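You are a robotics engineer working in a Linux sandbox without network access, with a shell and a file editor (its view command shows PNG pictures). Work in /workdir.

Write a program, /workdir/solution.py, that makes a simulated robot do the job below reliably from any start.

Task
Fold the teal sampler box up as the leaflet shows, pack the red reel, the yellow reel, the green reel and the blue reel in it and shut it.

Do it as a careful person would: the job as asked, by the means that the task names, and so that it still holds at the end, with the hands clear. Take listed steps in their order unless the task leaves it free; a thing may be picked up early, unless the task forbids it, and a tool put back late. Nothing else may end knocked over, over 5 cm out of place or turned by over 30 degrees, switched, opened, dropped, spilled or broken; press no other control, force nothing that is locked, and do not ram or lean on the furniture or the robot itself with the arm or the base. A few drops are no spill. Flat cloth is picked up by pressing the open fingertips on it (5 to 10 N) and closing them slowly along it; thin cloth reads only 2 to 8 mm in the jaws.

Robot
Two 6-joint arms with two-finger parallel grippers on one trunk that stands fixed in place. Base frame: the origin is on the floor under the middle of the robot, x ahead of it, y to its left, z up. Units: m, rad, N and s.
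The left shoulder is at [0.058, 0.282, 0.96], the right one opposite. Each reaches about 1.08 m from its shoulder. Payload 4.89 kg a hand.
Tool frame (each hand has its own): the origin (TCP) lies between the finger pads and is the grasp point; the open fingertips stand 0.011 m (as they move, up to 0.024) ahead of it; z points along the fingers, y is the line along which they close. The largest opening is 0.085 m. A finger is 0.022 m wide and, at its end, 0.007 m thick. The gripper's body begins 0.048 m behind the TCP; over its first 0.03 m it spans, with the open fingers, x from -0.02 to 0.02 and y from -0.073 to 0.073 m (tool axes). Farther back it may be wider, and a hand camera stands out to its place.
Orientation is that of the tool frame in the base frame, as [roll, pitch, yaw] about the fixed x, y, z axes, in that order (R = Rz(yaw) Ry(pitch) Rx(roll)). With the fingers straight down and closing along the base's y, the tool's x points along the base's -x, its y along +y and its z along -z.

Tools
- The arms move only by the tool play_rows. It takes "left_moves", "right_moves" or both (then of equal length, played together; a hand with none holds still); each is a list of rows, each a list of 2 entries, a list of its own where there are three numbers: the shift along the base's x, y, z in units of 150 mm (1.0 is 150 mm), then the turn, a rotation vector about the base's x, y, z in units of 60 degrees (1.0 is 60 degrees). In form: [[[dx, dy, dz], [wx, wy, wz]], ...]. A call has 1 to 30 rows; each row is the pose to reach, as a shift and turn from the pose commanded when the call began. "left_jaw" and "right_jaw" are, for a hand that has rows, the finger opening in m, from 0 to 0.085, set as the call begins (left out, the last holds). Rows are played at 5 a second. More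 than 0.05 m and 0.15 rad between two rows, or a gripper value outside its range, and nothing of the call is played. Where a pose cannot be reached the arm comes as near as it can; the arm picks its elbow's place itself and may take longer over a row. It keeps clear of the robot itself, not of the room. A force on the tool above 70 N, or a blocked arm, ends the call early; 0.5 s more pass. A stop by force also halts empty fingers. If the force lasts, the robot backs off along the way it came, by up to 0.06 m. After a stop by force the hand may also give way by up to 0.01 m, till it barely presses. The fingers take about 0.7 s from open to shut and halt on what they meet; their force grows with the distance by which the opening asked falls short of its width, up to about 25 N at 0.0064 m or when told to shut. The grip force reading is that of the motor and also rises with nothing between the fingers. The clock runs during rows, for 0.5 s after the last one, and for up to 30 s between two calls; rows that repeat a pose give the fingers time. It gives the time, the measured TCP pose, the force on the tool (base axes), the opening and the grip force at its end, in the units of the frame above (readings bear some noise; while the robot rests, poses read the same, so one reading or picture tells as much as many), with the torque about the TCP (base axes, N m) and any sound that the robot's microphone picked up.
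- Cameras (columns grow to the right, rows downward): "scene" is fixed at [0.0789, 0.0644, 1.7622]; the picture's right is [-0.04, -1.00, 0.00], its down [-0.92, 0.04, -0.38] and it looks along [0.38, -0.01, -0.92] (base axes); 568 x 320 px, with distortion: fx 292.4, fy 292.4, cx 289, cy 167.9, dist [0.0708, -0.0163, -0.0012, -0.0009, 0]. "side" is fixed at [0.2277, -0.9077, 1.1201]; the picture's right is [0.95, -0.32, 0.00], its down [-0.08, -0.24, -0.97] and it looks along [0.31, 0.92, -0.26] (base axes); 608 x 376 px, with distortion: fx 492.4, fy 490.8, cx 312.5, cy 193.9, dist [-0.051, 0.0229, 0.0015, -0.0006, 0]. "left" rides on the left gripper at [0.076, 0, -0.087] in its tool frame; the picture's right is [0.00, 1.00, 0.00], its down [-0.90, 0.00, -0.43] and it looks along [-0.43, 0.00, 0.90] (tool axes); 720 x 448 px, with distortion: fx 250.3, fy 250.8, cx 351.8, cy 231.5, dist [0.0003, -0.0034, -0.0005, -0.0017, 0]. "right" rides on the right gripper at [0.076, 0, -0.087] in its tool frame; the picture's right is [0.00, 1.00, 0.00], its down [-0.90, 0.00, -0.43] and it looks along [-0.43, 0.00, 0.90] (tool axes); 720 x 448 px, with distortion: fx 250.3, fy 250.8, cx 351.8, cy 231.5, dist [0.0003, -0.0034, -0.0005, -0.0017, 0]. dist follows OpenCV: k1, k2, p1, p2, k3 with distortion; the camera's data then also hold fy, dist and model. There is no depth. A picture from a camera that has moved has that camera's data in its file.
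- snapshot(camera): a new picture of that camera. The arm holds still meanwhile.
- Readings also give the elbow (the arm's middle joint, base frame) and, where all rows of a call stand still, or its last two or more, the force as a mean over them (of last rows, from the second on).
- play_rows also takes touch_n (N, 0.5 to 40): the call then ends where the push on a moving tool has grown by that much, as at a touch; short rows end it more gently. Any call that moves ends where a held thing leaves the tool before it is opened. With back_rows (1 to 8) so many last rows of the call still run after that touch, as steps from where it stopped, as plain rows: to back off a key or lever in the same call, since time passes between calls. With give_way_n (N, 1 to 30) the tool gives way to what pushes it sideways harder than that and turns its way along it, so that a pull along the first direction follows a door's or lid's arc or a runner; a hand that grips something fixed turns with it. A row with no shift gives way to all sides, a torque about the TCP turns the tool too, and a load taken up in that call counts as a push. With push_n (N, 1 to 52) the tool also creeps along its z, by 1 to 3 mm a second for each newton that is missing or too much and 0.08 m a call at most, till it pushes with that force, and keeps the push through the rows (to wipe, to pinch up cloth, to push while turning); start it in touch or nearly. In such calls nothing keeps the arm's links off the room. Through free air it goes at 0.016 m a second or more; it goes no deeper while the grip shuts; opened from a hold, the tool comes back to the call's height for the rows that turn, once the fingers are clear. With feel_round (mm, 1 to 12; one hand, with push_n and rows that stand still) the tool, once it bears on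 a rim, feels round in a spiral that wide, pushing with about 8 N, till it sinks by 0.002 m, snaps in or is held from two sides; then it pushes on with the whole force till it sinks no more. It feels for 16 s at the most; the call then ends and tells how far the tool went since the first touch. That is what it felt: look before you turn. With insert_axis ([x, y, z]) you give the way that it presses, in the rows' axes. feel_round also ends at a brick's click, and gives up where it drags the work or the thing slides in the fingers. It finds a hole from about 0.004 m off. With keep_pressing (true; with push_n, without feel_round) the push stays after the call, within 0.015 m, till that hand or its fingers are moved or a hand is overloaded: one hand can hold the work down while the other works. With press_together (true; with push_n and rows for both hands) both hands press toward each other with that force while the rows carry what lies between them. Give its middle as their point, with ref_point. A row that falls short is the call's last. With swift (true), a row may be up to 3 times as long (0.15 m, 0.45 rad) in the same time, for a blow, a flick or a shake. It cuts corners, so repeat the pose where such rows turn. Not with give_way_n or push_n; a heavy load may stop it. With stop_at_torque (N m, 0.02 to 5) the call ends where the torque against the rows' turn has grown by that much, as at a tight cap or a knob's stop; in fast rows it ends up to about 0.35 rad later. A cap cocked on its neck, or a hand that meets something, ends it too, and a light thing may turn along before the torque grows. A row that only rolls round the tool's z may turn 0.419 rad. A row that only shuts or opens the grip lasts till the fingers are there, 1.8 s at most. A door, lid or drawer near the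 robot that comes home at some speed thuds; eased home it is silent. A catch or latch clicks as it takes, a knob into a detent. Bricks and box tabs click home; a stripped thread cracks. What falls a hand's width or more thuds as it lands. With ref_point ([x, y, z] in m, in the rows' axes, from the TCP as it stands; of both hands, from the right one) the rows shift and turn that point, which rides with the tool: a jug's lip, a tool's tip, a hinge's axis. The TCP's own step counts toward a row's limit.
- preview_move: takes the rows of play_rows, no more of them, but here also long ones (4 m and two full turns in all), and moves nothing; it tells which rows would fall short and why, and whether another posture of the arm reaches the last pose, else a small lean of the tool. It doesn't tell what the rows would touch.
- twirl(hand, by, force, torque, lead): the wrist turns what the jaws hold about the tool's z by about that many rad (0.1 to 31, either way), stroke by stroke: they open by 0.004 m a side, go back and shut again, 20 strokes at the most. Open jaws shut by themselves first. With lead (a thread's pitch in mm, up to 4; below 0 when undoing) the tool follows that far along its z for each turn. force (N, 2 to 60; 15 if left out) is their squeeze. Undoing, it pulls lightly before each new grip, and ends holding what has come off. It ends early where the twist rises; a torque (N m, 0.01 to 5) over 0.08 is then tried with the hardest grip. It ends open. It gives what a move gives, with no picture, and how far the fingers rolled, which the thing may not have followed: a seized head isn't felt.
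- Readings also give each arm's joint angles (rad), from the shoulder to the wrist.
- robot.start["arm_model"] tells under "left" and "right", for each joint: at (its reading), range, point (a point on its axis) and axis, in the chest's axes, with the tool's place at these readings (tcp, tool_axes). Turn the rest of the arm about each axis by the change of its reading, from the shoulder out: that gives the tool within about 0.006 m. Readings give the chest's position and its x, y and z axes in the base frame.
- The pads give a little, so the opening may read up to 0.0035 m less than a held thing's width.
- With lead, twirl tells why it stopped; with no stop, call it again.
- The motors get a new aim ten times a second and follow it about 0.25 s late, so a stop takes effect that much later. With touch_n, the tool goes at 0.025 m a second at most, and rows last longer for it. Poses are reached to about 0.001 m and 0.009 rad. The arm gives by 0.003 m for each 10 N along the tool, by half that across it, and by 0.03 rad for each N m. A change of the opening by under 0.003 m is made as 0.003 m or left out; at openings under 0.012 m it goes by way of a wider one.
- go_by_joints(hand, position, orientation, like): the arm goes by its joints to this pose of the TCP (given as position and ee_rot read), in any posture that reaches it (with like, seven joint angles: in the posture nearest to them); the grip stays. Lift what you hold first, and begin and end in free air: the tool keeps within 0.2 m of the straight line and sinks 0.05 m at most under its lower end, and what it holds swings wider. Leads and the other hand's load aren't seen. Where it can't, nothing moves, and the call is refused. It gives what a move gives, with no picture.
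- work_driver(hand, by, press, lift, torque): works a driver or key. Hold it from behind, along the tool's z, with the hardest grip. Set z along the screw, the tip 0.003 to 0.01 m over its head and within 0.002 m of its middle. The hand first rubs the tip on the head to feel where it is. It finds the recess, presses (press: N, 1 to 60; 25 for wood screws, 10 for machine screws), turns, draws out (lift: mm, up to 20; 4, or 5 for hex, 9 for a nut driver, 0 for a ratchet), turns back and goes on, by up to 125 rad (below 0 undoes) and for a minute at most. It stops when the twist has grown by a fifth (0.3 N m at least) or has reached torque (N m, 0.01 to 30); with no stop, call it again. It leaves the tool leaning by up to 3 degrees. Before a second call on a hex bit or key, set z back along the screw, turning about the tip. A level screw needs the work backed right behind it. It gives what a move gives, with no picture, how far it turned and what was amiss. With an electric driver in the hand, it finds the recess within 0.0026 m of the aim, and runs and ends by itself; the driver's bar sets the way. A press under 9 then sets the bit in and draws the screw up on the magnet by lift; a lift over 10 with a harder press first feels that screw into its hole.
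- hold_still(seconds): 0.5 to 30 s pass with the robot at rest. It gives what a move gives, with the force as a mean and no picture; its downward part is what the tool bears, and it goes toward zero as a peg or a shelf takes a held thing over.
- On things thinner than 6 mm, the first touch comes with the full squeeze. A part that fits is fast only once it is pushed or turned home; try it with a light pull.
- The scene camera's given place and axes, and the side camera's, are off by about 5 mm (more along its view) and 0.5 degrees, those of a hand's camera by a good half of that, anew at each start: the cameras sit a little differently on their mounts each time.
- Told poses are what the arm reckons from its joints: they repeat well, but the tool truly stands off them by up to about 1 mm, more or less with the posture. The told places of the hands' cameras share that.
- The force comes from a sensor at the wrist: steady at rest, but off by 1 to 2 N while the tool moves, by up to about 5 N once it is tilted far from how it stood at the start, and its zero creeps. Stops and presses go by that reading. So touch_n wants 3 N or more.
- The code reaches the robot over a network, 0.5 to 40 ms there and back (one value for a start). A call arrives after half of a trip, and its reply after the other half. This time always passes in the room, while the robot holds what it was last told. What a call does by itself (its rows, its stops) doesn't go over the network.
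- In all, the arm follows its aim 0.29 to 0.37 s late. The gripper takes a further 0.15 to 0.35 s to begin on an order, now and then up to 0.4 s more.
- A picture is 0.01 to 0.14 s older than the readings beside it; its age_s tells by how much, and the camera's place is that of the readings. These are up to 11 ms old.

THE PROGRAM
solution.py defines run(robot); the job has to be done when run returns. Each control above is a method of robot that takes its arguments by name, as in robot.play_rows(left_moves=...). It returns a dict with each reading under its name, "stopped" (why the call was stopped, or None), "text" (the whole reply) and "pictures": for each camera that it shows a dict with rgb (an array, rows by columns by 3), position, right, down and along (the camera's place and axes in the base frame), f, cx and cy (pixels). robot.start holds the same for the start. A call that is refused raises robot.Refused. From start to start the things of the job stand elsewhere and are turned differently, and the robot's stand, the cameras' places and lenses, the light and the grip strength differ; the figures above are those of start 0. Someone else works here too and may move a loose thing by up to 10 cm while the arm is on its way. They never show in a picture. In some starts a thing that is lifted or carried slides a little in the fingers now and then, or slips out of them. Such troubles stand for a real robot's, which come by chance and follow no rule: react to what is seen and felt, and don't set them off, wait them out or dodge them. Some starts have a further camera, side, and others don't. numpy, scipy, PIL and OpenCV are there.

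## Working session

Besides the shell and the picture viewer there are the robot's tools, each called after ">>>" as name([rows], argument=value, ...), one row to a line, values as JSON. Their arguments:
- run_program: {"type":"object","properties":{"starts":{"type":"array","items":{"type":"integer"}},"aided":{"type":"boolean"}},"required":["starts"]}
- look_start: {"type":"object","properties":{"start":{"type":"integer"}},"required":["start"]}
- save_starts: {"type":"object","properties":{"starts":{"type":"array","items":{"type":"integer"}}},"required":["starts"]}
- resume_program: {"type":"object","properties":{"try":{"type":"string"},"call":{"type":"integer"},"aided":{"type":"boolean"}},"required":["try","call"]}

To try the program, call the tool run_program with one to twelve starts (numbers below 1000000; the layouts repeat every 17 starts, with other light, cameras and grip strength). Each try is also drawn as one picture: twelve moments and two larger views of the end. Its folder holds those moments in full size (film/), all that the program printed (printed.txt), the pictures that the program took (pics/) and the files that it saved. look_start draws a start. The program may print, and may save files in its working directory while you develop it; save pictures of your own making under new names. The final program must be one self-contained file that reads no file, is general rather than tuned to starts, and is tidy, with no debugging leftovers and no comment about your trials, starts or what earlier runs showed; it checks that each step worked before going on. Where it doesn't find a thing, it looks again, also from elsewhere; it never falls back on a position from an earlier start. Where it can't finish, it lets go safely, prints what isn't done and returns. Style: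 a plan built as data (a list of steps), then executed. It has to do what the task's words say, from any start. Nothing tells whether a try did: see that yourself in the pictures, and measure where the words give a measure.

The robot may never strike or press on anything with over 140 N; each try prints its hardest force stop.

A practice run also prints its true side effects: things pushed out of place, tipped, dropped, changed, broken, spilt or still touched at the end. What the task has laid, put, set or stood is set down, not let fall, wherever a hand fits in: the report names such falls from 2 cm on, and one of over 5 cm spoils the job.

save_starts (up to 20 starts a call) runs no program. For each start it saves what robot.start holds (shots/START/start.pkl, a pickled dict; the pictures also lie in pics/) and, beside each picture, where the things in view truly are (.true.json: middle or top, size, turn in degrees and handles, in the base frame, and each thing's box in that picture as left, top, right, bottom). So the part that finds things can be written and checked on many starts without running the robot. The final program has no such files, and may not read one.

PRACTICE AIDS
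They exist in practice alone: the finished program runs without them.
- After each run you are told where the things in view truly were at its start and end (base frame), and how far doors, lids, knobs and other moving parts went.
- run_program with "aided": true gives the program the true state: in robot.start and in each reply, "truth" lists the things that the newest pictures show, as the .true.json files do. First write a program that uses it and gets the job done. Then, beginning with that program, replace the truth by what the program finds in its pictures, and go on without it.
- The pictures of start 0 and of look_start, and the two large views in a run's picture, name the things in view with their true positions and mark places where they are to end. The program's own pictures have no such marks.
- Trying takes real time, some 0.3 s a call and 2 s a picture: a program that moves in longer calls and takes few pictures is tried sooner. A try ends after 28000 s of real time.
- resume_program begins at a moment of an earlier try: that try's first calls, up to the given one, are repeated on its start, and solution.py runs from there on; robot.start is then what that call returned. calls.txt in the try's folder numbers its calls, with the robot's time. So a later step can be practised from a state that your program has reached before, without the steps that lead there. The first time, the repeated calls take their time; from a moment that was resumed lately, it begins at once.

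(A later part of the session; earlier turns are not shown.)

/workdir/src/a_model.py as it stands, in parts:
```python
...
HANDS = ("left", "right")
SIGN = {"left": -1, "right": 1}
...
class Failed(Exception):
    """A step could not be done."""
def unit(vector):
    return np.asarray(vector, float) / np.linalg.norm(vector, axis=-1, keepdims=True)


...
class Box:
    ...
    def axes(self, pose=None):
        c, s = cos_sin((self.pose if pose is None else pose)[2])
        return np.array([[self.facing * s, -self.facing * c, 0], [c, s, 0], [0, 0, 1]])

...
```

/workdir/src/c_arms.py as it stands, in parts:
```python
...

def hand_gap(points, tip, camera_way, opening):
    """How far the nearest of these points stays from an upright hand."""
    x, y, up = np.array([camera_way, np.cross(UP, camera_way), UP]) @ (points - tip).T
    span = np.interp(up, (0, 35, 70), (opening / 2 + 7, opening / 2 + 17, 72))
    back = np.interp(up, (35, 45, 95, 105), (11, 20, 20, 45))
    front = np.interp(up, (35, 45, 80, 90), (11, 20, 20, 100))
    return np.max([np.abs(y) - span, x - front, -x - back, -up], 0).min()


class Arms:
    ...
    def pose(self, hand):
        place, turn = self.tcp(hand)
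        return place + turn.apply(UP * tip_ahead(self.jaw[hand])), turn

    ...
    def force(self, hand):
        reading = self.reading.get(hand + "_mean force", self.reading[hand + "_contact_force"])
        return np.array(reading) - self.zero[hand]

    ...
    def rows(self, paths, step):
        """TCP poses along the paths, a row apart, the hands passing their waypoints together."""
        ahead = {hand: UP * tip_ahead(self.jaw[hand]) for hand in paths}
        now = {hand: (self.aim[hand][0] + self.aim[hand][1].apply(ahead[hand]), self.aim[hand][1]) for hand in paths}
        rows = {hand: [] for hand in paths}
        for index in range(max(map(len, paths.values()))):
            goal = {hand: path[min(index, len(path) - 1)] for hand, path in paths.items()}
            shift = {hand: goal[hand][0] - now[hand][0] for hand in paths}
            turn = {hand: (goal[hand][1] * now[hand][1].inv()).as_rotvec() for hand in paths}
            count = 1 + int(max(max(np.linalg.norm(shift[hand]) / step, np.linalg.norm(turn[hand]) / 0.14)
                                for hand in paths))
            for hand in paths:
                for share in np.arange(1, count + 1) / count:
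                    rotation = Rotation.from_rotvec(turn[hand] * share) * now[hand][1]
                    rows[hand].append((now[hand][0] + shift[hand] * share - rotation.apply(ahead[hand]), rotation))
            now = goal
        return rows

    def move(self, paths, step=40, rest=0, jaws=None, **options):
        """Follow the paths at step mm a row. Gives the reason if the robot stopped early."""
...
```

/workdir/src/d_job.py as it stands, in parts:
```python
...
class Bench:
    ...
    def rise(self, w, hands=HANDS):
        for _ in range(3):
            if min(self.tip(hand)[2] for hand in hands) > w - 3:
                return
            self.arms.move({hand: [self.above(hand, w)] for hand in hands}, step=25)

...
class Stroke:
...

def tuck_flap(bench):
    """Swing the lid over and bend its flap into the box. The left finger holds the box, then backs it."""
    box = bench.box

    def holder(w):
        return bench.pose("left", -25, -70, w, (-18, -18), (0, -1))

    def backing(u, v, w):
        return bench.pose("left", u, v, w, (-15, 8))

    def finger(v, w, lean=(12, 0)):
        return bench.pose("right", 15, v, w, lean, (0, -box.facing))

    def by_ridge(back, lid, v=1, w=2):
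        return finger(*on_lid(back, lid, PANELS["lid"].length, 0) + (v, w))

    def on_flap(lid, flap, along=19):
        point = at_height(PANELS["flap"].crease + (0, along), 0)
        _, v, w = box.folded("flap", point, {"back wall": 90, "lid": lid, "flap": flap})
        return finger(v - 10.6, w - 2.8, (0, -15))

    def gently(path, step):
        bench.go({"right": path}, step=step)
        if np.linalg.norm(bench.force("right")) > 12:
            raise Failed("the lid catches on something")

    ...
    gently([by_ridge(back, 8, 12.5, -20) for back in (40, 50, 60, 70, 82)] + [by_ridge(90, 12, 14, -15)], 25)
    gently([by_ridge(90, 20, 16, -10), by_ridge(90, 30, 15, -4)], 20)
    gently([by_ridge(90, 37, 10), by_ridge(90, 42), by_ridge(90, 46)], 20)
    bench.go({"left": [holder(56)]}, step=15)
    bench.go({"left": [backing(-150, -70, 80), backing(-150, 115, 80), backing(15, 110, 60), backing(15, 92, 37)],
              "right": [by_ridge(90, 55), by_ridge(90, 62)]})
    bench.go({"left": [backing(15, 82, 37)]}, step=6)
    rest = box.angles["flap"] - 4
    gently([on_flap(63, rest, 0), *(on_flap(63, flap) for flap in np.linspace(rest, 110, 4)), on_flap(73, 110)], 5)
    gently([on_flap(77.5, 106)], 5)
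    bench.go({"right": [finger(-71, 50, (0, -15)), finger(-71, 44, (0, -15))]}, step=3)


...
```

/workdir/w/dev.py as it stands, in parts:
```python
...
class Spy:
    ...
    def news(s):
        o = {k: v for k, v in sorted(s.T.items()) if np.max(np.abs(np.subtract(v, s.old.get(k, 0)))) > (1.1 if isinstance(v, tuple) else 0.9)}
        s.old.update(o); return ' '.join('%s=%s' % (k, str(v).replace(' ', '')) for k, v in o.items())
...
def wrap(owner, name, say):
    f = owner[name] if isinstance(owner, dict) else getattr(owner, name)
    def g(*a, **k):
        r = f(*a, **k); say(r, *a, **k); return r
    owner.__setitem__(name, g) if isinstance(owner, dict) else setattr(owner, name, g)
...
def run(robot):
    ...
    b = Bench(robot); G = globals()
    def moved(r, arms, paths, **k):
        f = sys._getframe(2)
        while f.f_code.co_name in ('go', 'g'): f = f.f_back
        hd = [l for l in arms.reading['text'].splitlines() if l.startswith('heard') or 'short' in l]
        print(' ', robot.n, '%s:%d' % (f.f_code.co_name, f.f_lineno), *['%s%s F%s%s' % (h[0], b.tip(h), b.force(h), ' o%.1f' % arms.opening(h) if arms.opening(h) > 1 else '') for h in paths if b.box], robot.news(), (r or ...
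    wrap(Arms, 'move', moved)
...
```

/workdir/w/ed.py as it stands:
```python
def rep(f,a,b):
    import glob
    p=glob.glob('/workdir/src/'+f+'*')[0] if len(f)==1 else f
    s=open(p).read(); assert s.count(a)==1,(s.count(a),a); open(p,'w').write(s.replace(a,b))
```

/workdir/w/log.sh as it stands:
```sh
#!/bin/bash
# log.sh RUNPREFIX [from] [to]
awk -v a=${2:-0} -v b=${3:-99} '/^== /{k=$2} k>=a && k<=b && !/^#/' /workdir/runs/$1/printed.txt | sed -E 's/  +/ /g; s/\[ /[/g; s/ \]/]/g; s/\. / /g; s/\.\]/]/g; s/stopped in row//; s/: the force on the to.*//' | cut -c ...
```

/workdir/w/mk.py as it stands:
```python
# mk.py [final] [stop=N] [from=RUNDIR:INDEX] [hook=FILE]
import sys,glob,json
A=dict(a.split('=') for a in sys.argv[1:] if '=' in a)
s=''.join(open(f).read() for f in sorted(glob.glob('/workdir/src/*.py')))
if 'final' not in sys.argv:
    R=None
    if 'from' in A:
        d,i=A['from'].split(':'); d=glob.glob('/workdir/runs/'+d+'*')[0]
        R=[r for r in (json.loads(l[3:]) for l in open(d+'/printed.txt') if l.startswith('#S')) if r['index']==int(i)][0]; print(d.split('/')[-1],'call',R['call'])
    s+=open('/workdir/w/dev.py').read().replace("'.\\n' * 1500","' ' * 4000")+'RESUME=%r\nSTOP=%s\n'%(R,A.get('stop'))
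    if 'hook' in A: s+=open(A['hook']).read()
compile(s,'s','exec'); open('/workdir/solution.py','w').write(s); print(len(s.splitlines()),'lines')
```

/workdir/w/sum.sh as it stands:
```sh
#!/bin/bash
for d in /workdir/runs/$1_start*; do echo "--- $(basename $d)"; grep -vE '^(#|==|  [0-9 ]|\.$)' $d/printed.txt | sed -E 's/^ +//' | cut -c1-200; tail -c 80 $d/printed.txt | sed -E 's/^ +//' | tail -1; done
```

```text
truly, parts that move: teal sampler box right lid wing turns from 90 (shut) to 0 (open) degrees: 0 at the start, 0 to 170.3 on the way, 94.2 at the end; teal sampler box right back ear turns from 90 (shut) to 0 (open) degrees: 0 at the start, -52.2 to 165.6 on the way, 89.5 at the end; teal sampler box left back ear turns from 90 (shut) to 0 (open) degrees: 0 at the start, -47.5 to 165.8 on the way, 89.5 at the end; teal sampler box left side turns from 90 (shut) to 0 (open) degrees: 0 at the start, 0 to 151.4 on the way, 89.1 at the end; teal sampler box right side turns from 90 (shut) to 0 (open) degrees: 0 at the start, 0 to 152.7 on the way, 89.1 at the end; teal sampler box back wall turns from 90 (shut) to 0 (open) degrees: -0 at the start, -0.6 to 90.5 on the way, 87.2 at the end; teal sampler box left lid wing turns from 90 (shut) to 0 (open) degrees: 0 at the start, 0 to 167.9 on the way, 93.1 at the end; teal sampler box lid turns from 90 (shut) to 0 (open) degrees: -0 at the start, -0.3 to 92.3 on the way, 92.3 at the end
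                                                                                                                                                                                                                                                                                                                                                                                                                                                                                                                                                                                                                                                                                                                                                                                                                                                                                                                                                                                                                                                                                                                                                                                                                                                                                                                                                                                                                                                                                                                                                                                                                                                                                                                                                                                                                                                                                                                                                                                                                                                                                                                                                                                                                                                                                                                                                                                                                                                                                                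                                                                                         DONE 450.3

start 7: the program ran to its end; ended at 425 s after 206 calls; force stops 1, the hardest at 70 N; side effects: none; picture: runs/039_start7/film.png
truly, at the start (base frame, m): teal sampler box middle [0.526, -0.167, 0.746], turned 70.0 degrees; red reel middle [0.286, 0.053, 0.761], turned -97.0 degrees; teal sampler box inside top [0.524, -0.167, 0.748], turned 70.0 degrees; yellow reel middle [0.355, 0.057, 0.761], turned -86.0 degrees; green reel middle [0.456, 0.023, 0.761], turned -82.0 degrees; blue reel middle [0.546, 0.002, 0.761], turned 173.0 degrees; corner post middle [0.57, 0.185, 0.768], turned -90.0 degrees; corner post middle [0.57, 0.235, 0.768], turned -90.0 degrees; corner post middle [0.57, 0.285, 0.768], turned -90.0 degrees; side rail middle [0.62, 0.26, 0.753], turned -90.0 degrees; side rail middle [0.668, 0.26, 0.753], turned -90.0 degrees; end board middle [0.515, 0.11, 0.765], turned 0.0 degrees; corner post middle [0.57, 0.335, 0.768], turned -90.0 degrees; teal sampler box left front ear middle [0.581, -0.298, 0.746], turned to -0.0 degrees (shut 90.0, open 0.0); show tray leaflet middle [0.804, 0.375, 0.884], turned -90.0 degrees; teal sampler box wall top middle [0.639, -0.208, 0.746], turned to -0.0 degrees (shut 90.0, open 0.0)
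truly, at the end (base frame, m): teal sampler box middle [0.525, -0.17, 0.746], turned 70.0 degrees; red reel middle [0.534, -0.209, 0.764], turned -72.0 degrees; teal sampler box inside top [0.523, -0.169, 0.748], turned 70.0 degrees; yellow reel middle [0.482, -0.19, 0.764], turned -61.0 degrees; green reel middle [0.558, -0.147, 0.764], turned -54.0 degrees; blue reel middle [0.505, -0.129, 0.764], turned -163.0 degrees; teal sampler box right lid wing middle [0.547, -0.097, 0.775], turned to 95.0 degrees (shut 90.0, open 0.0); teal sampler box wall top middle [0.589, -0.193, 0.792], turned to 80.6 degrees (shut 90.0, open 0.0); teal sampler box left front ear middle [0.571, -0.243, 0.769], turned to 89.6 degrees (shut 90.0, open 0.0); teal sampler box right side middle [0.553, -0.093, 0.769], turned to 89.1 degrees (shut 90.0, open 0.0); teal sampler box left lid wing middle [0.495, -0.239, 0.775], turned to 94.9 degrees (shut 90.0, open 0.0); teal sampler box left side middle [0.497, -0.247, 0.769], turned to 89.1 degrees (shut 90.0, open 0.0); teal sampler box lid flap middle [0.581, -0.19, 0.773], turned to 86.8 degrees (shut 90.0, open 0.0); teal sampler box inner wall middle [0.586, -0.192, 0.77], turned to 98.3 degrees (shut 90.0, open 0.0); teal sampler box front wall middle [0.592, -0.194, 0.769], turned to 89.4 degrees (shut 90.0, open 0.0); teal sampler box lid middle [0.518, -0.167, 0.791], turned to 92.8 degrees (shut 90.0, open 0.0)
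truly, parts that move: teal sampler box left front ear turns from 90 (shut) to 0 (open) degrees: -0 at the start, -53.5 to 158 on the way, 89.6 at the end; teal sampler box wall top turns from 90 (shut) to 0 (open) degrees: -0 at the start, -0 to 80.8 on the way, 80.6 at the end; teal sampler box right back ear turns from 90 (shut) to 0 (open) degrees: 0 at the start, -46.9 to 164.1 on the way, 89.5 at the end; teal sampler box left side turns from 90 (shut) to 0 (open) degrees: 0 at the start, 0 to 153.1 on the way, 89.1 at the end; teal sampler box left back ear turns from 90 (shut) to 0 (open) degrees: 0 at the start, -53.5 to 166.1 on the way, 89.5 at the end; teal sampler box right side turns from 90 (shut) to 0 (open) degrees: 0 at the start, 0 to 151.3 on the way, 89.1 at the end; teal sampler box right lid wing turns from 90 (shut) to 0 (open) degrees: 0 at the start, 0 to 170.8 on the way, 95 at the end; teal sampler box back wall turns from 90 (shut) to 0 (open) degrees: -0 at the start, -1.2 to 90.5 on the way, 89.6 at the end
                                                                                                                                                                                                                                                                                                                                                                                                                                                                                                                                                                                                                                                                                                                                                                                                                                                                                                                                                                                                                                                                                                                                                                                                                                                                                                                                                                                                 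                                                                                                                                                                                                                                                                                                                                                                                                                                                                                                                                                                                                                                                                                                                                                                                                                                                                                                                                                                                                                                                                                                                                                                                        DONE 425.4

start 9: the program ran to its end; ended at 411 s after 202 calls; force stops 0; side effects: none; picture: runs/039_start9/film.png
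truly, at the start (base frame, m): teal sampler box middle [0.548, -0.012, 0.746], turned -120.0 degrees; red reel middle [0.414, 0.178, 0.761], turned 62.0 degrees; teal sampler box inside top [0.55, -0.013, 0.748], turned -120.0 degrees; yellow reel middle [0.529, 0.198, 0.761], turned -78.0 degrees; green reel middle [0.594, 0.179, 0.761], turned -94.0 degrees; blue reel middle [0.73, 0.126, 0.761], turned 140.0 degrees; teal sampler box right lid wing middle [0.662, -0.187, 0.746], turned to 0.0 degrees (shut 90.0, open 0.0); teal sampler box right back ear middle [0.577, -0.149, 0.746], turned to 0.0 degrees (shut 90.0, open 0.0); show tray middle [0.541, 0.41, 0.757], turned -90.0 degrees; teal sampler box lid middle [0.707, -0.104, 0.746], turned to -0.0 degrees (shut 90.0, open 0.0); teal sampler box back wall middle [0.63, -0.059, 0.746], turned to -0.0 degrees (shut 90.0, open 0.0); teal sampler box right side middle [0.496, -0.102, 0.746], turned to 0.0 degrees (shut 90.0, open 0.0); teal sampler box lid flap middle [0.78, -0.146, 0.746], turned to 0.0 degrees (shut 90.0, open 0.0); corner post middle [0.72, 0.435, 0.768], turned -90.0 degrees; corner post middle [0.72, 0.385, 0.768], turned -90.0 degrees; corner post middle [0.72, 0.485, 0.768], turned -90.0 degrees
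truly, at the end (base frame, m): teal sampler box middle [0.546, -0.011, 0.746], turned -119.0 degrees; red reel middle [0.508, -0.027, 0.764], turned 77.0 degrees; teal sampler box inside top [0.548, -0.011, 0.748], turned -119.0 degrees; yellow reel middle [0.558, -0.055, 0.764], turned -63.0 degrees; green reel middle [0.54, 0.03, 0.764], turned -54.0 degrees; blue reel middle [0.589, 0.002, 0.764], turned 179.0 degrees; teal sampler box left lid wing middle [0.587, 0.053, 0.774], turned to 94.8 degrees (shut 90.0, open 0.0); teal sampler box right back ear middle [0.578, -0.093, 0.769], turned to 89.5 degrees (shut 90.0, open 0.0); teal sampler box left side middle [0.586, 0.061, 0.769], turned to 89.2 degrees (shut 90.0, open 0.0); teal sampler box back wall middle [0.609, -0.046, 0.769], turned to 87.2 degrees (shut 90.0, open 0.0); teal sampler box lid middle [0.552, -0.014, 0.791], turned to 92.9 degrees (shut 90.0, open 0.0); teal sampler box right lid wing middle [0.513, -0.079, 0.774], turned to 94.0 degrees (shut 90.0, open 0.0); teal sampler box left front ear middle [0.512, 0.069, 0.769], turned to 89.6 degrees (shut 90.0, open 0.0); teal sampler box right side middle [0.506, -0.082, 0.769], turned to 89.2 degrees (shut 90.0, open 0.0); teal sampler box wall top middle [0.486, 0.023, 0.792], turned to 79.6 degrees (shut 90.0, open 0.0); teal sampler box left back ear middle [0.633, 0.005, 0.769], turned to 89.5 degrees (shut 90.0, open 0.0)
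truly, parts that move: teal sampler box right lid wing turns from 90 (shut) to 0 (open) degrees: 0 at the start, 0 to 169.5 on the way, 94 at the end; teal sampler box right back ear turns from 90 (shut) to 0 (open) degrees: 0 at the start, -49.5 to 167.2 on the way, 89.5 at the end; teal sampler box lid turns from 90 (shut) to 0 (open) degrees: -0 at the start, -0 to 92.9 on the way, 92.9 at the end; teal sampler box back wall turns from 90 (shut) to 0 (open) degrees: -0 at the start, -0.6 to 90.5 on the way, 87.2 at the end; teal sampler box right side turns from 90 (shut) to 0 (open) degrees: 0 at the start, 0 to 152 on the way, 89.2 at the end; teal sampler box lid flap turns from 90 (shut) to 0 (open) degrees: 0 at the start, 0 to 123 on the way, 86.6 at the end; teal sampler box left side turns from 90 (shut) to 0 (open) degrees: 0 at the start, 0 to 154 on the way, 89.2 at the end; teal sampler box left back ear turns from 90 (shut) to 0 (open) degrees: 0 at the start, -56.6 to 165.3 on the way, 89.5 at the end
                                                                                                                                                                                                                                                                                                                                                                                                                                                                                                                                                                                                                                                                                                                                                                                                                                                                                                                                                                                                                                                                                                                                                                                                                                                                                                                                                                                                                     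                                                                                                                                                                                                                                                                                                                                                                                                                                                                                                                                                                                                                                                                                                                                                                                                                                                                                                                                                                                                                                                                                                                                                                    DONE 410.8

start 16: the program ran to its end; ended at 440 s after 221 calls; force stops 0; side effects: none; picture: runs/039_start16/film.png
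truly, at the start (base frame, m): teal sampler box middle [0.47, -0.077, 0.746], turned -83.0 degrees; red reel middle [0.376, 0.097, 0.761], turned 93.0 degrees; teal sampler box inside top [0.472, -0.077, 0.748], turned -83.0 degrees; yellow reel middle [0.305, 0.037, 0.761], turned 20.0 degrees; green reel middle [0.516, 0.104, 0.761], turned -107.0 degrees; blue reel middle [0.603, 0.106, 0.761], turned 3.0 degrees; show tray leaflet middle [0.854, 0.425, 0.884], turned -90.0 degrees; corner post middle [0.62, 0.385, 0.768], turned -90.0 degrees; corner post middle [0.62, 0.335, 0.768], turned -90.0 degrees; teal sampler box right back ear middle [0.576, -0.169, 0.746], turned to 0.0 degrees (shut 90.0, open 0.0); side rail middle [0.67, 0.31, 0.753], turned -90.0 degrees; side rail middle [0.718, 0.31, 0.753], turned -90.0 degrees; corner post middle [0.62, 0.285, 0.768], turned -90.0 degrees; teal sampler box right lid wing middle [0.666, -0.147, 0.746], turned to 0.0 degrees (shut 90.0, open 0.0); teal sampler box right side middle [0.483, -0.18, 0.746], turned to 0.0 degrees (shut 90.0, open 0.0); corner post middle [0.62, 0.235, 0.768], turned -90.0 degrees
truly, at the end (base frame, m): teal sampler box middle [0.424, -0.098, 0.746], turned -81.0 degrees; red reel middle [0.402, -0.136, 0.764], turned 146.0 degrees; teal sampler box inside top [0.426, -0.097, 0.748], turned -81.0 degrees; yellow reel middle [0.458, -0.128, 0.764], turned 73.0 degrees; green reel middle [0.392, -0.071, 0.764], turned -53.0 degrees; blue reel middle [0.448, -0.062, 0.764], turned 57.0 degrees; teal sampler box right lid wing middle [0.44, -0.172, 0.775], turned to 93.9 degrees (shut 90.0, open 0.0); teal sampler box left back ear middle [0.483, -0.032, 0.769], turned to 89.5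 degrees (shut 90.0, open 0.0); teal sampler box right side middle [0.436, -0.179, 0.769], turned to 89.1 degrees (shut 90.0, open 0.0); teal sampler box left lid wing middle [0.417, -0.022, 0.775], turned to 94.2 degrees (shut 90.0, open 0.0); teal sampler box left side middle [0.412, -0.017, 0.769], turned to 89.1 degrees (shut 90.0, open 0.0); teal sampler box right back ear middle [0.5, -0.143, 0.769], turned to 89.5 degrees (shut 90.0, open 0.0); teal sampler box lid middle [0.431, -0.097, 0.792], turned to 92.4 degrees (shut 90.0, open 0.0); teal sampler box back wall middle [0.496, -0.087, 0.769], turned to 87.2 degrees (shut 90.0, open 0.0); teal sampler box right front ear middle [0.364, -0.161, 0.769], turned to 89.6 degrees (shut 90.0, open 0.0); teal sampler box wall top middle [0.356, -0.108, 0.792], turned to 79.7 degrees (shut 90.0, open 0.0)
truly, parts that move: teal sampler box right back ear turns from 90 (shut) to 0 (open) degrees: 0 at the start, -48.8 to 166.5 on the way, 89.5 at the end; teal sampler box right lid wing turns from 90 (shut) to 0 (open) degrees: 0 at the start, 0 to 169.3 on the way, 93.9 at the end; teal sampler box right side turns from 90 (shut) to 0 (open) degrees: 0 at the start, 0 to 151.8 on the way, 89.1 at the end; teal sampler box left back ear turns from 90 (shut) to 0 (open) degrees: 0 at the start, -52.5 to 165.7 on the way, 89.5 at the end; teal sampler box left side turns from 90 (shut) to 0 (open) degrees: 0 at the start, 0 to 152.8 on the way, 89.1 at the end; teal sampler box left lid wing turns from 90 (shut) to 0 (open) degrees: 0 at the start, 0 to 170 on the way, 94.2 at the end; teal sampler box back wall turns from 90 (shut) to 0 (open) degrees: -0 at the start, -0.6 to 90.6 on the way, 87.2 at the end; teal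 sampler box lid turns from 90 (shut) to 0 (open) degrees: 0 at the start, -3.2 to 92.4 on the way, 92.4 at the end
                                                                                                                                                                                                                                                                                                                                                                                                                                                                                                                                                                                                                                                                                                                                                                                                                                                                                                                                                                                                                                                                                                                                                                                                                                                                                                                                                                                                                                                                                                                                                                                                                                                                                                                                                                                                                                                                                                                                                                                                                                                                                                                                                                                                                                                                                                                                                                            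                                                                                                                                                                                                             DONE 439.6
```

```bash
cd /workdir; bash w/sum.sh 039 | cut -c1-120; W=190 bash w/log.sh 039_start4 10 10; W=190 bash w/log.sh 039_start4 17 17
```

```text
--- 039_start11
DONE 416.3
--- 039_start16
DONE 439.6
--- 039_start4
shut the lid: the lid doesn't stay shut
shut the lid: the lid doesn't stay shut
shut the lid: the lid doesn't stay shut
FAILED 17 shut the lid 507.3
--- 039_start6
DONE 450.3
--- 039_start7
shut the lid: stopped in row 13 (left hand): the force on the tool passed its limit at 70 N (the readings are from after
DONE 425.4
--- 039_start8
DONE 422.4
--- 039_start9
DONE 410.8
== 10 crease the flap call 119 t 242.4
 120 set_down:808 r[33.1 295.3 40] F[-0 0.5 -0.2] l[19.5 145 39.8] F[-0.5 -0.4 -0.2] 
 121 touch:596 r[33 296.1 -0.2] F[-0.5 0.2 0.9] l[19.9 145 10.8] F[-0.4 0.3 0.5]  15 (right hand): the force on the t
 122 hold_down:575 l[20 144.7 6] F[-4.6 -2.9 28.5] 
 123 pry:821 r[33.2 290.7 -0] F[0.6 1 3.2] 
 124 pry:823 r[33.5 289.4 0.6] F[-0.3 13.9 0.2] lf=1.2 
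 125 pry:828 r[33.6 276.4 27.3] F[1 11.2 5.8] lf=49.4 
 126 pry:830 r[32.6 294.4 3.9] F[-0.9 3.6 1.6] lf=17.2 
 127 fold_up:857 r[33 239.8 24.5] F[-1 4.1 0.9] lf=124.6 
 128 fold_up:860 r[33 265.2 43.4] F[-0.7 0.8 -0.2] lf=62.1 
 129 hover:615 l[-84.8 129.7 125.2] F[0 0.6 -0] r[84.8 129.7 125.4] F[-0.5 0.5 0.1] 
 fit 131 36 78 [404.9 -167.2 349.3] 744.8 true at [1 -0.8] 0.3
 reels 3 rygb 
 angle {'flap': 61}
== 17 shut the lid call 191 t 373.4
 192 tuck_flap:1164 l[-25.2 -70.8 53.7] F[-0.1 -0.4 0.1] r[15.2 248.1 81.2] F[-0.5 0.3 0.4] 
 193 tuck_flap:1166 l[-25.2 -70 48.7] F[-3.4 -2.1 22.5] 
 194 gently:1159 r[15 57.1 162.4] F[-0.7 1.6 0.2] l=15.1 
 195 gently:1159 r[14.3 19.7 158.8] F[-0.1 2 0.4] B=(442,-142,766,1) Y=(432,-207,766,1) box=(405,-170,748,-99,1) fw=90.6 l=27.8 lfe=90.5 rfe=90.5 
 196 gently:1159 r[15 -23.8 142.1] F[-1.2 -0.3 2.6] B=(443,-143,764,0) Y=(432,-207,764,0) box=(405,-170,746,-99,0) l=44.6 rfe=89.6 
 197 tuck_flap:1171 l[-24.9 -70.7 56.2] F[-0.7 -0.4 -0.2] fw=89.5 lfe=89.6 
 198 tuck_flap:1172 l[15.3 91.7 37.4] F[-0 1 0.4] r[15 -45.2 111.5] F[0.1 1.1 1.3] bw=90.5 l=61.1 lbe=90.0 rbe=90.0 
 199 tuck_flap:1174 l[14.8 81.5 37.4] F[0 1.9 0.2] 
 200 gently:1159 r[15 -67.6 64.9] F[-0.8 -1.9 0.5] G=(387,-133,764,0) l=65.8 lf=108.6 
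 201 gently:1159 r[14.7 -69.6 54.1] F[-0.1 -0.3 -0.2] B=(429,-140,764,0) G=(374,-130,764,0) R=(363,-196,764,0) Y=(419,-205,764,0) box=(391,-167,746,-99,0) bw=74.8 l=40.7 lbe=88.2 rbe=88.2 
 202 tuck_flap:1178 r[14.9 -69.9 49.8] F[2.7 -0.6 16.2] fw=90.6 
 203 shut_lid:1187 l[-45.4 -10.5 85.8] F[0.3 3 -0.6] B=(374,-119,764,0) G=(318,-124,764,0) R=(328,-192,764,0) Y=(383,-184,764,0) box=(345,-156,746,-82,0) fw=89.5 l=42.3 lf=121.7 
 204 shut_lid:1188 l[-46.2 -8 69.1] F[-2.8 5.6 15.9] bw=77.8 l=51.9 lf=140.5 
 205 shut_lid:1190 r[40 -100.7 90.1] F[-0.4 -1 -1.4] bw=86.7 l=44.6 lbe=89.3 lf=81.1 
 206 shut_lid:1191 l[-45.9 -8.4 57.4] F[-1 3.7 9.4] B=(372,-119,764,0) G=(317,-126,764,0) bw=90.5 l=39.5 lf=85.7 
 207 shut_lid:1192 l[-45 -10.6 75.1] F[-0.1 0.9 -0.6] B=(351,-123,764,0) G=(295,-132,764,0) R=(309,-199,764,0) Y=(365,-188,764,0) box=(324,-163,746,-78,0) bw=67.5 l=41.7 lbe=87.6 lf=72.2 
 208 hover:615 l[-121.8 29.5 170.3] F[0.1 0.2 0] r[105 68.4 170] F[-0.2 0.1 -0.1] bw=50.0 l=35.6 lbe=86.1 rbe=85.8 
 lid 98.5 0.60 
shut the lid: the lid doesn't stay shut
 211 hover:615 l[-85.2 -30.4 125.1] F[-0.1 0.5 0.6] r[85.3 -29.8 125.5] F[0.1 0.3 0.5] bw=59.3 l=47.0 rbe=86.8 
 fit 213 19 9 [406.3 -169.2 350.5] 744.8 true at [7.4 -82.2] -21.5
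 214 hover:615 l[-83.9 14.9 214.9] F[0.2 -0.4 -0.5] r[83.6 44.5 215.1] F[-0.1 0.2 -0.2] bw=49.1 l=35.0 rbe=85.7 
 search 0.46 [320.2 -169.8 371.5] 744.8464882707561
 fit 216 39 78 [324.6 -161.5 372.3] 744.8 true at [1.3 -0.9] 0.3
 reels 5 rygb 
 217 tuck_flap:1164 l[-25.3 -70.8 54.3] F[0.4 -0.5 0] r[14.2 158.4 138] F[0.2 -0.5 -0.2] 
 218 tuck_flap:1166 l[-24.9 -70.2 48.8] F[-5.4 -1 23.2] 
 219 gently:1159 r[14.5 57.7 162.4] F[0 0.2 0.1] l=42.3 
 220 gently:1159 r[14.7 20.2 159] F[-0.1 0.3 -0.1] l=47.1 
 221 gently:1159 r[14.7 -23.5 141.7] F[0.2 0.8 1.2] l=56.2 
 222 tuck_flap:1171 l[-25.8 -70.7 55.4] F[-0.7 -0.6 -0.3] 
 223 tuck_flap:1172 l[14.4 91.9 37.6] F[0.1 -0.1 0.5] r[14.6 -44.7 111.6] F[-0.2 -0.1 0.6] R=(311,-199,764,0) Y=(367,-187,764,0) box=(326,-162,746,-77,0) bw=84.4 l=67.1 lbe=89.1 rbe=89.1 rlw
 224 tuck_flap:1174 l[13.9 81.8 37.2] F[-0.7 1.2 -0.7] B=(349,-123,764,0) G=(293,-133,764,0) R=(308,-200,764,0) Y=(364,-187,764,0) box=(323,-163,746,-77,0) bw=90.5 l=61.0 lbe=90.0 rbe=90.0 
 225 gently:1159 r[15 -65.2 71.7] F[-0.5 -2.5 0.9] l=66.9 lf=111.8 right hand out of reach, approached as far as the arm can: row 18 (row 18: the arm would meet the robot's body; short by 0.
 226 gently:1159 r[15 -65.2 71.7] F[-0.4 -2.4 1.1] right hand out of reach, approached as far as the arm can: row 1 (row 1: the arm would meet the robot's body; short by 0.003 m and 0.0 rad)
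 227 tuck_flap:1178 r[15 -65.2 71.7] F[-0.5 -2.6 1] right hand out of reach, approached as far as the arm can: row 2 (row 2: the arm would meet the robot's body; short by 0.004 m and 0.0 rad
 228 shut_lid:1187 l[-45.3 -4.9 86.8] F[0.1 16.4 0] B=(278,-114,765,0) G=(228,-141,764,0) R=(262,-201,764,0) Y=(312,-171,765,0) box=(265,-161,747,-58,0) fw=90.5 iw=100.4 l=21.3 lf=75.2 llw=9
 229 shut_lid:1188 l[-46.2 -1.2 77.9] F[-8.8 23.8 32.8] l=20.2 lbe=96.5 lf=70.8 
 230 shut_lid:1190 r[13.4 -61.9 75.1] F[2.1 -13 -1.2] lbe=99.2 right hand out of reach, approached as far as the arm can: row 1 (row 1: the arm would meet the robot's body; short by 0.008 m 
 231 shut_lid:1191 l[-46.1 0.7 70.5] F[-9.6 28.6 37.5] B=(273,-117,764,0) Y=(308,-175,764,0) box=(263,-162,746,-59,0) l=19.1 lbe=105.3 lf=72.1 
 232 shut_lid:1192 l[-45 -1.6 78] F[1.1 25.7 1.4] B=(271,-119,769,3) G=(227,-143,767,3) R=(260,-203,767,3) Y=(306,-177,770,3) box=(264,-163,750,-59,3) bw=91.4 l=17.0 lbe=107.2 lf=87.6 rfe=90
 233 hover:615 l[-102 73 170.2] F[-0.3 -0.4 -0.2] r[97.7 59 151.1] F[-0.2 -0.6 -0.2] B=(310,-154,764,0) G=(312,-197,764,0) R=(377,-193,764,0) Y=(381,-149,764,0) box=(341,-154,746,4,0) bw=66.
 lid 99.5 0.37 
shut the lid: the lid doesn't stay shut
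 236 hover:615 l[-85.5 -30.4 125.4] F[0.1 0.5 -0.1] r[84.8 -29.8 125.3] F[0.3 0.6 0.2] B=(274,-170,764,0) G=(278,-213,764,0) R=(343,-205,764,0) Y=(344,-161,764,0) box=(304,-169,746,7,0) l=33
 fit 238 6 32 [324.6 -161.5 372.3] 744.8 true at [2.9 -21.7] -84.7
 239 hover:615 l[-83.6 47.8 214.9] F[-0.1 0.3 0.3] r[83 12.3 215] F[-0.3 -0.2 -0.1] bw=47.4 l=23.5 rbe=86.0 
 search 0.44 [253.1 -113.4 363.3] 744.8464882707561
 fit 241 35 35 [276.3 -131.7 367] 744.8 true at [40.4 23] -90.0
 reels 3 rygb 
 242 tuck_flap:1164 l[-25.1 -70.8 54.2] F[0.1 -0.4 0.2] r[15.2 159.2 137.4] F[0 0.6 0.5] lbe=86.2 
 243 tuck_flap:1166 l[-25.3 -70.9 40.1] F[-0.4 -1.7 2.8] bw=38.3 l=34.7 rbe=84.8 
 244 gently:1159 r[14.8 57.7 162] F[0 0.7 0] 
 245 gently:1159 r[15 20.5 158] F[-0.2 0.2 0] 
 246 gently:1159 r[15.2 -23 141.7] F[0.5 1.1 0] 
 247 tuck_flap:1171 l[-25.8 -70.9 55.9] F[0.3 0.1 -0.5] bw=40.9 l=23.5 
 248 tuck_flap:1172 l[13.8 96.3 39.6] F[-4.8 12.1 3.7] r[15.4 -45.5 113.1] F[4 -3.5 4.3] B=(242,-200,764,0) G=(224,-240,764,0) R=(283,-266,764,0) Y=(308,-227,764,0) box=(265,-215,746,-24,0) 
 249 tuck_flap:1174 l[12.8 91.3 40.4] F[-6.9 26.6 4] bw=39.1 lf=37.2 
 250 gently:1159 r[15.4 -67.2 64.9] F[-0 0.1 -0.1] B=(243,-202,764,0) G=(225,-242,764,0) R=(283,-268,764,0) Y=(308,-229,764,0) box=(267,-218,746,-26,0) bw=57.6 l=34.1 lbe=87.2 lf=58.8 rbe=87
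 251 gently:1159 r[14.9 -69.4 54.2] F[0 0 -0.2] 
 252 tuck_flap:1178 r[15.2 -70.4 46.9] F[1 -1.6 8.9] 
 253 shut_lid:1187 l[-45.7 -10.3 84.8] F[0.1 -0.4 -0.8] bw=56.2 l=27.3 
 254 shut_lid:1188 l[-45.4 -10.8 62.2] F[0.5 -0.3 -0.5] bw=54.6 
 255 shut_lid:1190 r[14.8 -83.7 54.9] F[0.1 0.1 -0.5] right hand out of reach, approached as far as the arm can: row 3 (row 3: the arm would meet the robot's body; short by 0.012 m and 0.0 r
 256 shut_lid:1191 l[-45.6 -10.8 53.2] F[-0.3 -0.7 0.8] bw=53.2 l=26.4 lf=67.6 
 257 shut_lid:1192 l[-45.6 -10.6 74.9] F[-0.1 -0.4 -0.8] bw=54.6 
 258 hover:615 l[-109 62.9 170.5] F[0.5 -0.5 0.1] r[95.4 52.6 134.3] F[0.3 -0.4 -0.2] B=(242,-204,764,0) G=(224,-244,764,0) box=(266,-219,746,-24,0) bw=48.8 l=24.3 rbe=86.1 
 lid 98.5 0.32 
shut the lid: the lid doesn't stay shut
 FAILED 17 shut the lid 507.3
```

```bash
cd /workdir; for r in 038_start1 038_start2 038_start3 038_start5 038_start10 038_start12 038_start13 038_start15 039_start6 039_start8 039_start9 039_start11 039_start16; do echo "-- $r"; W=250 bash w/log.sh $r 17 17 | sed -E 's/[RYGB]=\([^)]*\) //g; s/[lr][fb]e=[0-9.]* //g' | sed -n '10,12p' | cut -d' ' -f4- | tr '\n' '|'; echo; done;  W=200 bash w/log.sh 039_start7 17 17 | sed -E 's/[RYGB]=\([^)]*\) //g; s/[lr][fb]e=[0-9.]* //g'
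```

```text
-- 038_start1
r[14.7 -68.2 63.9] F[-0.5 -2.2 2.2] l=72.5 lf=106.1 |r[15 -70.3 54] F[0.3 -2.6 2.4] l=77.0 lf=102.6 |r[14.7 -71.4 47.8] F[1.9 -1.6 10.2] l=79.5 lf=101.0 |
-- 038_start2
r[15.2 -67.5 63.8] F[1.8 -2.7 1.8] l=72.7 lf=109.7 |r[15.2 -69.9 54.2] F[0.3 -2.4 1.9] l=76.2 lf=106.1 |r[14.3 -71 47.8] F[0.9 -3.5 10.4] l=78.7 lf=103.0 |
-- 038_start3
r[15.1 -67.7 64.4] F[0.7 -3.1 1.5] l=73.0 lf=109.0 |r[14.8 -70.1 54.3] F[0.2 -3 1.6] l=77.2 lf=105.5 |r[14.9 -71.7 48.1] F[2.3 -3 10.6] l=79.8 lf=101.9 |
-- 038_start5
r[14.9 -67.6 64.2] F[-0.7 -4 2.1] l=73.8 lf=111.0 |r[15 -70.6 53] F[-1 -4.6 1.4] l=78.4 lf=106.5 |r[14.9 -71.6 48.1] F[2 -4.8 11.6] l=80.5 lf=103.1 |
-- 038_start10
r[14.7 -67.3 63.2] F[0.3 -3.4 1.2] l=74.0 lf=112.1 |r[14.9 -69.7 53.5] F[-0.3 -3.3 1.2] l=78.3 lf=108.4 |r[14.9 -71.6 48.1] F[1.6 -5.1 12.7] l=80.5 lf=103.4 |
-- 038_start12
r[15.1 -68.2 63.7] F[-0.6 -3.3 2.1] l=73.4 lf=109.9 |r[15 -70.2 54.3] F[-0.1 -2.7 1.1] l=77.4 lf=106.5 |r[14.9 -71.7 48] F[2.1 -3 10.5] l=80.0 lf=104.2 |
-- 038_start13
r[15.2 -66.9 63.5] F[-0.9 -2.4 1.5] l=73.7 lf=112.3 |r[14.7 -69.7 53.7] F[0 -1.5 0.9] l=77.8 lf=107.2 |r[14.9 -70.9 48.2] F[2.4 -2.1 12.5] l=80.1 lf=104.3 |
-- 038_start15
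r[15 -67.8 64.6] F[1.6 -3 1.3] l=73.5 lf=111.4 |r[14.6 -70.5 54.2] F[0.6 -3 0.9] l=77.9 lf=106.2 |r[14.8 -71.8 47.6] F[2.9 -4.3 8.2] l=80.7 lf=103.1 |
-- 039_start6
r[14.9 -68.3 63.9] F[-0.4 -3.2 2] l=72.6 lf=109.9 |r[15.3 -70.2 53.9] F[0.1 -3.1 1.6] l=76.7 lf=107.2 |r[15.3 -71.3 48.3] F[1.8 -2.8 10.6] l=79.0 lf=104.7 |
-- 039_start8
r[15 -67.9 63.6] F[0.7 -1.6 0.3] l=71.5 lf=108.8 |r[15 -69.8 54.1] F[-0.4 -1.5 0.3] l=75.5 lf=106.3 |r[15.2 -71.3 48.1] F[1.1 -1.6 10.5] l=78.2 lf=103.5 |
-- 039_start9
r[15.1 -67.8 64.6] F[1.4 -2.6 1.1] l=73.6 lf=112.5 |r[15.3 -70.5 54] F[-0.2 -2.5 1.2] l=78.1 lf=107.8 |r[15.4 -71.9 48.2] F[3.1 -3.5 9.4] l=80.5 lf=104.7 |
-- 039_start11
r[14.5 -67.5 64.3] F[0.5 -2.2 1.4] l=71.9 lf=111.1 |r[15.1 -70.2 53.7] F[0.3 -2.3 0.8] l=75.8 lf=106.8 |r[14.9 -70.9 48.4] F[2.8 -3 12.7] l=78.2 lf=105.5 |
-- 039_start16
r[15 -68 64.2] F[1.5 -3.5 1.6] l=73.6 lf=111.5 |r[15.3 -70 53.7] F[0.3 -3 1.5] l=78.0 lf=108.4 |r[15.3 -71.6 48.2] F[3.5 -4.5 10.2] l=80.5 lf=104.1 |
== 17 shut the lid call 183 t 372.3
 184 tuck_flap:1164 l[-53.7 -33.8 144.5] F[2.9 -8.3 -5.4] r[77.1 0.2 168.3] F[-3 8.8 5.5]  13 (left hand)
shut the lid:  13 (left hand)
 185 hover:615 l[-85 -28.1 126.3] F[-0.1 0.2 0.5] r[87.6 -33.1 121.8] F[0.3 0.7 0.1] 
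 fit 187 58 37 [523.9 -169.7 159.9] 744.9 true at [-1 -0.8] -0.1
 reels 2 rygb 
 188 tuck_flap:1164 l[-24.7 -69.7 54.1] F[0.1 -0.2 1.2] r[14.7 247.6 81.4] F[0.3 -0.5 0.1] 
 189 tuck_flap:1166 l[-26.3 -71.1 48.3] F[-2.1 1.8 19.6] box=(525,-169,748,70,2) 
 190 gently:1159 r[14.8 58.2 162.3] F[0.2 0.3 -0.1] l=10.4 
 191 gently:1159 r[15 20 158.5] F[0.3 1 0.3] box=(525,-170,751,70,4) l=25.6 
 192 gently:1159 r[15.2 -23 141.9] F[-0.2 0.2 0.9] box=(525,-170,748,70,2) l=45.4 
 193 tuck_flap:1171 l[-25.3 -70.2 55.9] F[0.4 -0.4 0.6] box=(525,-170,746,70,0) 
 194 tuck_flap:1172 l[14.9 92.3 37.5] F[-0.8 0.8 -0.3] r[15.1 -45.2 111.7] F[-0.5 -0.1 0.6] bw=90.5 l=61.0 
 195 tuck_flap:1174 l[14.7 82.6 37.3] F[0.3 2.9 1.6] 
 196 gently:1159 r[14.8 -68.3 64.9] F[0.1 -4.7 1.5] bw=89.1 l=74.7 lf=108.8 
 197 gently:1159 r[14.9 -70.8 54.2] F[0.1 -4.3 1] l=79.1 lf=105.1 
 198 tuck_flap:1178 r[14.8 -72.2 48.1] F[0.9 -2.6 9.7] l=81.6 lf=101.9 
 199 shut_lid:1187 l[-45.1 -9.7 85.1] F[-0.3 1.2 -0.2] l=84.6 lf=93.1 
 200 shut_lid:1188 l[-45.3 -9.7 63.7] F[-0.4 0.1 3.9] l=85.9 
 201 shut_lid:1190 r[39.9 -100.1 90.4] F[-0.7 -1.3 0.4] l=86.9 lf=90.5 
 202 shut_lid:1191 l[-45.6 -9.9 53.2] F[-0.4 -0.2 2.9] l=92.8 lf=86.8 
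 203 shut_lid:1192 l[-44.8 -9.6 75.3] F[-0.5 0.5 -0.8] 
 204 hover:615 l[-125.2 -6.9 170.1] F[0.2 0.3 -0.3] r[90.8 -86.7 170.4] F[-0.2 -0.5 -0] 
 lid 90.5 0.94 
 DONE 425.4
```

```bash
cd /workdir; ls runs/039_start7/ runs/039_start7/film | head -40; python3 - <<'E'
from PIL import Image
im=Image.open('/workdir/runs/039_start7/film.png'); print(im.size)
E
```

```text
runs/039_start7/:
calls.txt
film
film.png
pics
printed.txt
solution.py

runs/039_start7/film:
00_0s.png
01_21s.png
02_48s.png
03_67s.png
04_93s.png
05_121s.png
06_157s.png
07_194s.png
08_246s.png
09_290s.png
10_361s.png
11_425s.png
(1280, 1000)
```

View /workdir/runs/039_start7/film.png

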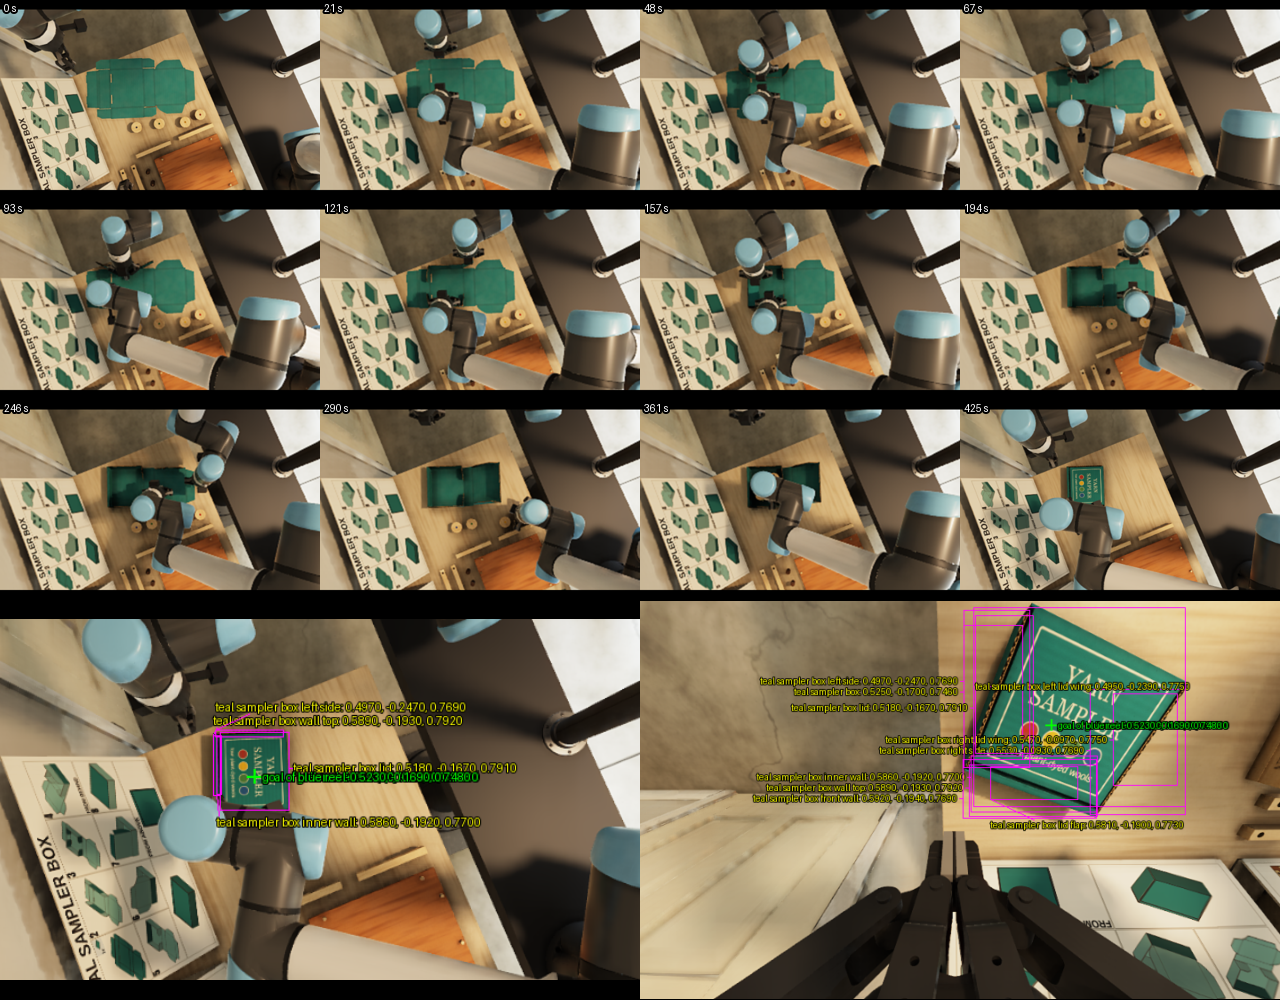

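```bash
cd /workdir; cat > w/e.py <<'E'
exec(open('/workdir/w/ed.py').read())
rep('c','''def hand_gap(''','''def swing(hand, start, goal):
    """The rotation vector from start to goal, the way round that keeps the camera off the other hand."""
    turn = (goal * start.inv()).as_rotvec()
    inward = SIGN[hand] * (Rotation.from_rotvec(turn / 2) * start).apply((1, 0, 0))[1]
    return turn - 2 * np.pi * unit(turn) if np.linalg.norm(turn) > 1.5 and inward > 0.5 else turn


def hand_gap(''')
rep('c','''{hand: (goal[hand][1] * now[hand][1].inv()).as_rotvec() for hand in paths}''','''{hand: swing(hand, now[hand][1], goal[hand][1]) for hand in paths}''')
rep('d','along=19','along=15')
rep('d','''    gently([on_flap(63, rest, 0), *(on_flap(63, flap) for flap in np.linspace(rest, 110, 4)), on_flap(73, 110)], 5)
    gently([on_flap(77.5, 106)], 5)
''','''    gently([by_ridge(90, 71), on_flap(71, rest, 0), *(on_flap(71.5, flap) for flap in np.linspace(rest, 102, 4))], 5)
    gently([on_flap(73.5, 106), on_flap(79, 109), *[on_flap(79, 109)] * 3], 4)
    if bench.force("right")[1] > -1.5:
        raise Failed("the flap slipped off the finger")
''')
rep('d','''    tuck_flap(bench)
''','''    try:
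        tuck_flap(bench)
    except Failed:
        bench.arms.move({"left": [(bench.arms.pose("left")[0] + (-150, 10, 12) @ bench.box.axes(), bench.arms.pose("left")[1])]})
        bench.rise(215)
        raise
''')
s=open('w/dev.py').read()
s=s.replace("""    def moved(r, arms""","""    SPH = np.array([(0,0,14,10),(0,0,-5,13),(0,18,-28,15),(0,-18,-28,15),(0,42,-62,21),(0,-42,-62,21),(0,42,-88,21),(0,-42,-88,21),(0,0,-105,40),(0,0,-140,42),(0,0,-180,45),(0,0,-220,48),(0,0,-270,52),(82,0,-98,28),(55,0,-115,18)], float)
    near = [99]
    def rowed(rows, arms, *a):
        for i in range(len(list(rows.values())[0])):
            P = [rows[h][i] if h in rows else arms.aim[h] for h in HANDS]
            A, B = [p + t.apply(SPH[:, :3]) for p, t in P]
            near[0] = min(near[0], (np.linalg.norm(A[:, None] - B, axis=2) - SPH[:, 3] - SPH[:, 3:]).min())
    wrap(Arms, 'rows', rowed)
    def moved(r, arms""")
s=s.replace("robot.news(), (r or '')[:50], *[x[:150] for x in hd])","robot.news(), (r or '')[:50], *[x[:150] for x in hd], 'NEAR%.0f' % near[0] if near[0] < 20 else ''); near[0] = 99")
open('w/dev.py','w').write(s)
E
python3 w/e.py; python3 w/mk.py from=039_start4:17
```

```text
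039_start4 call 191
1349 lines
```

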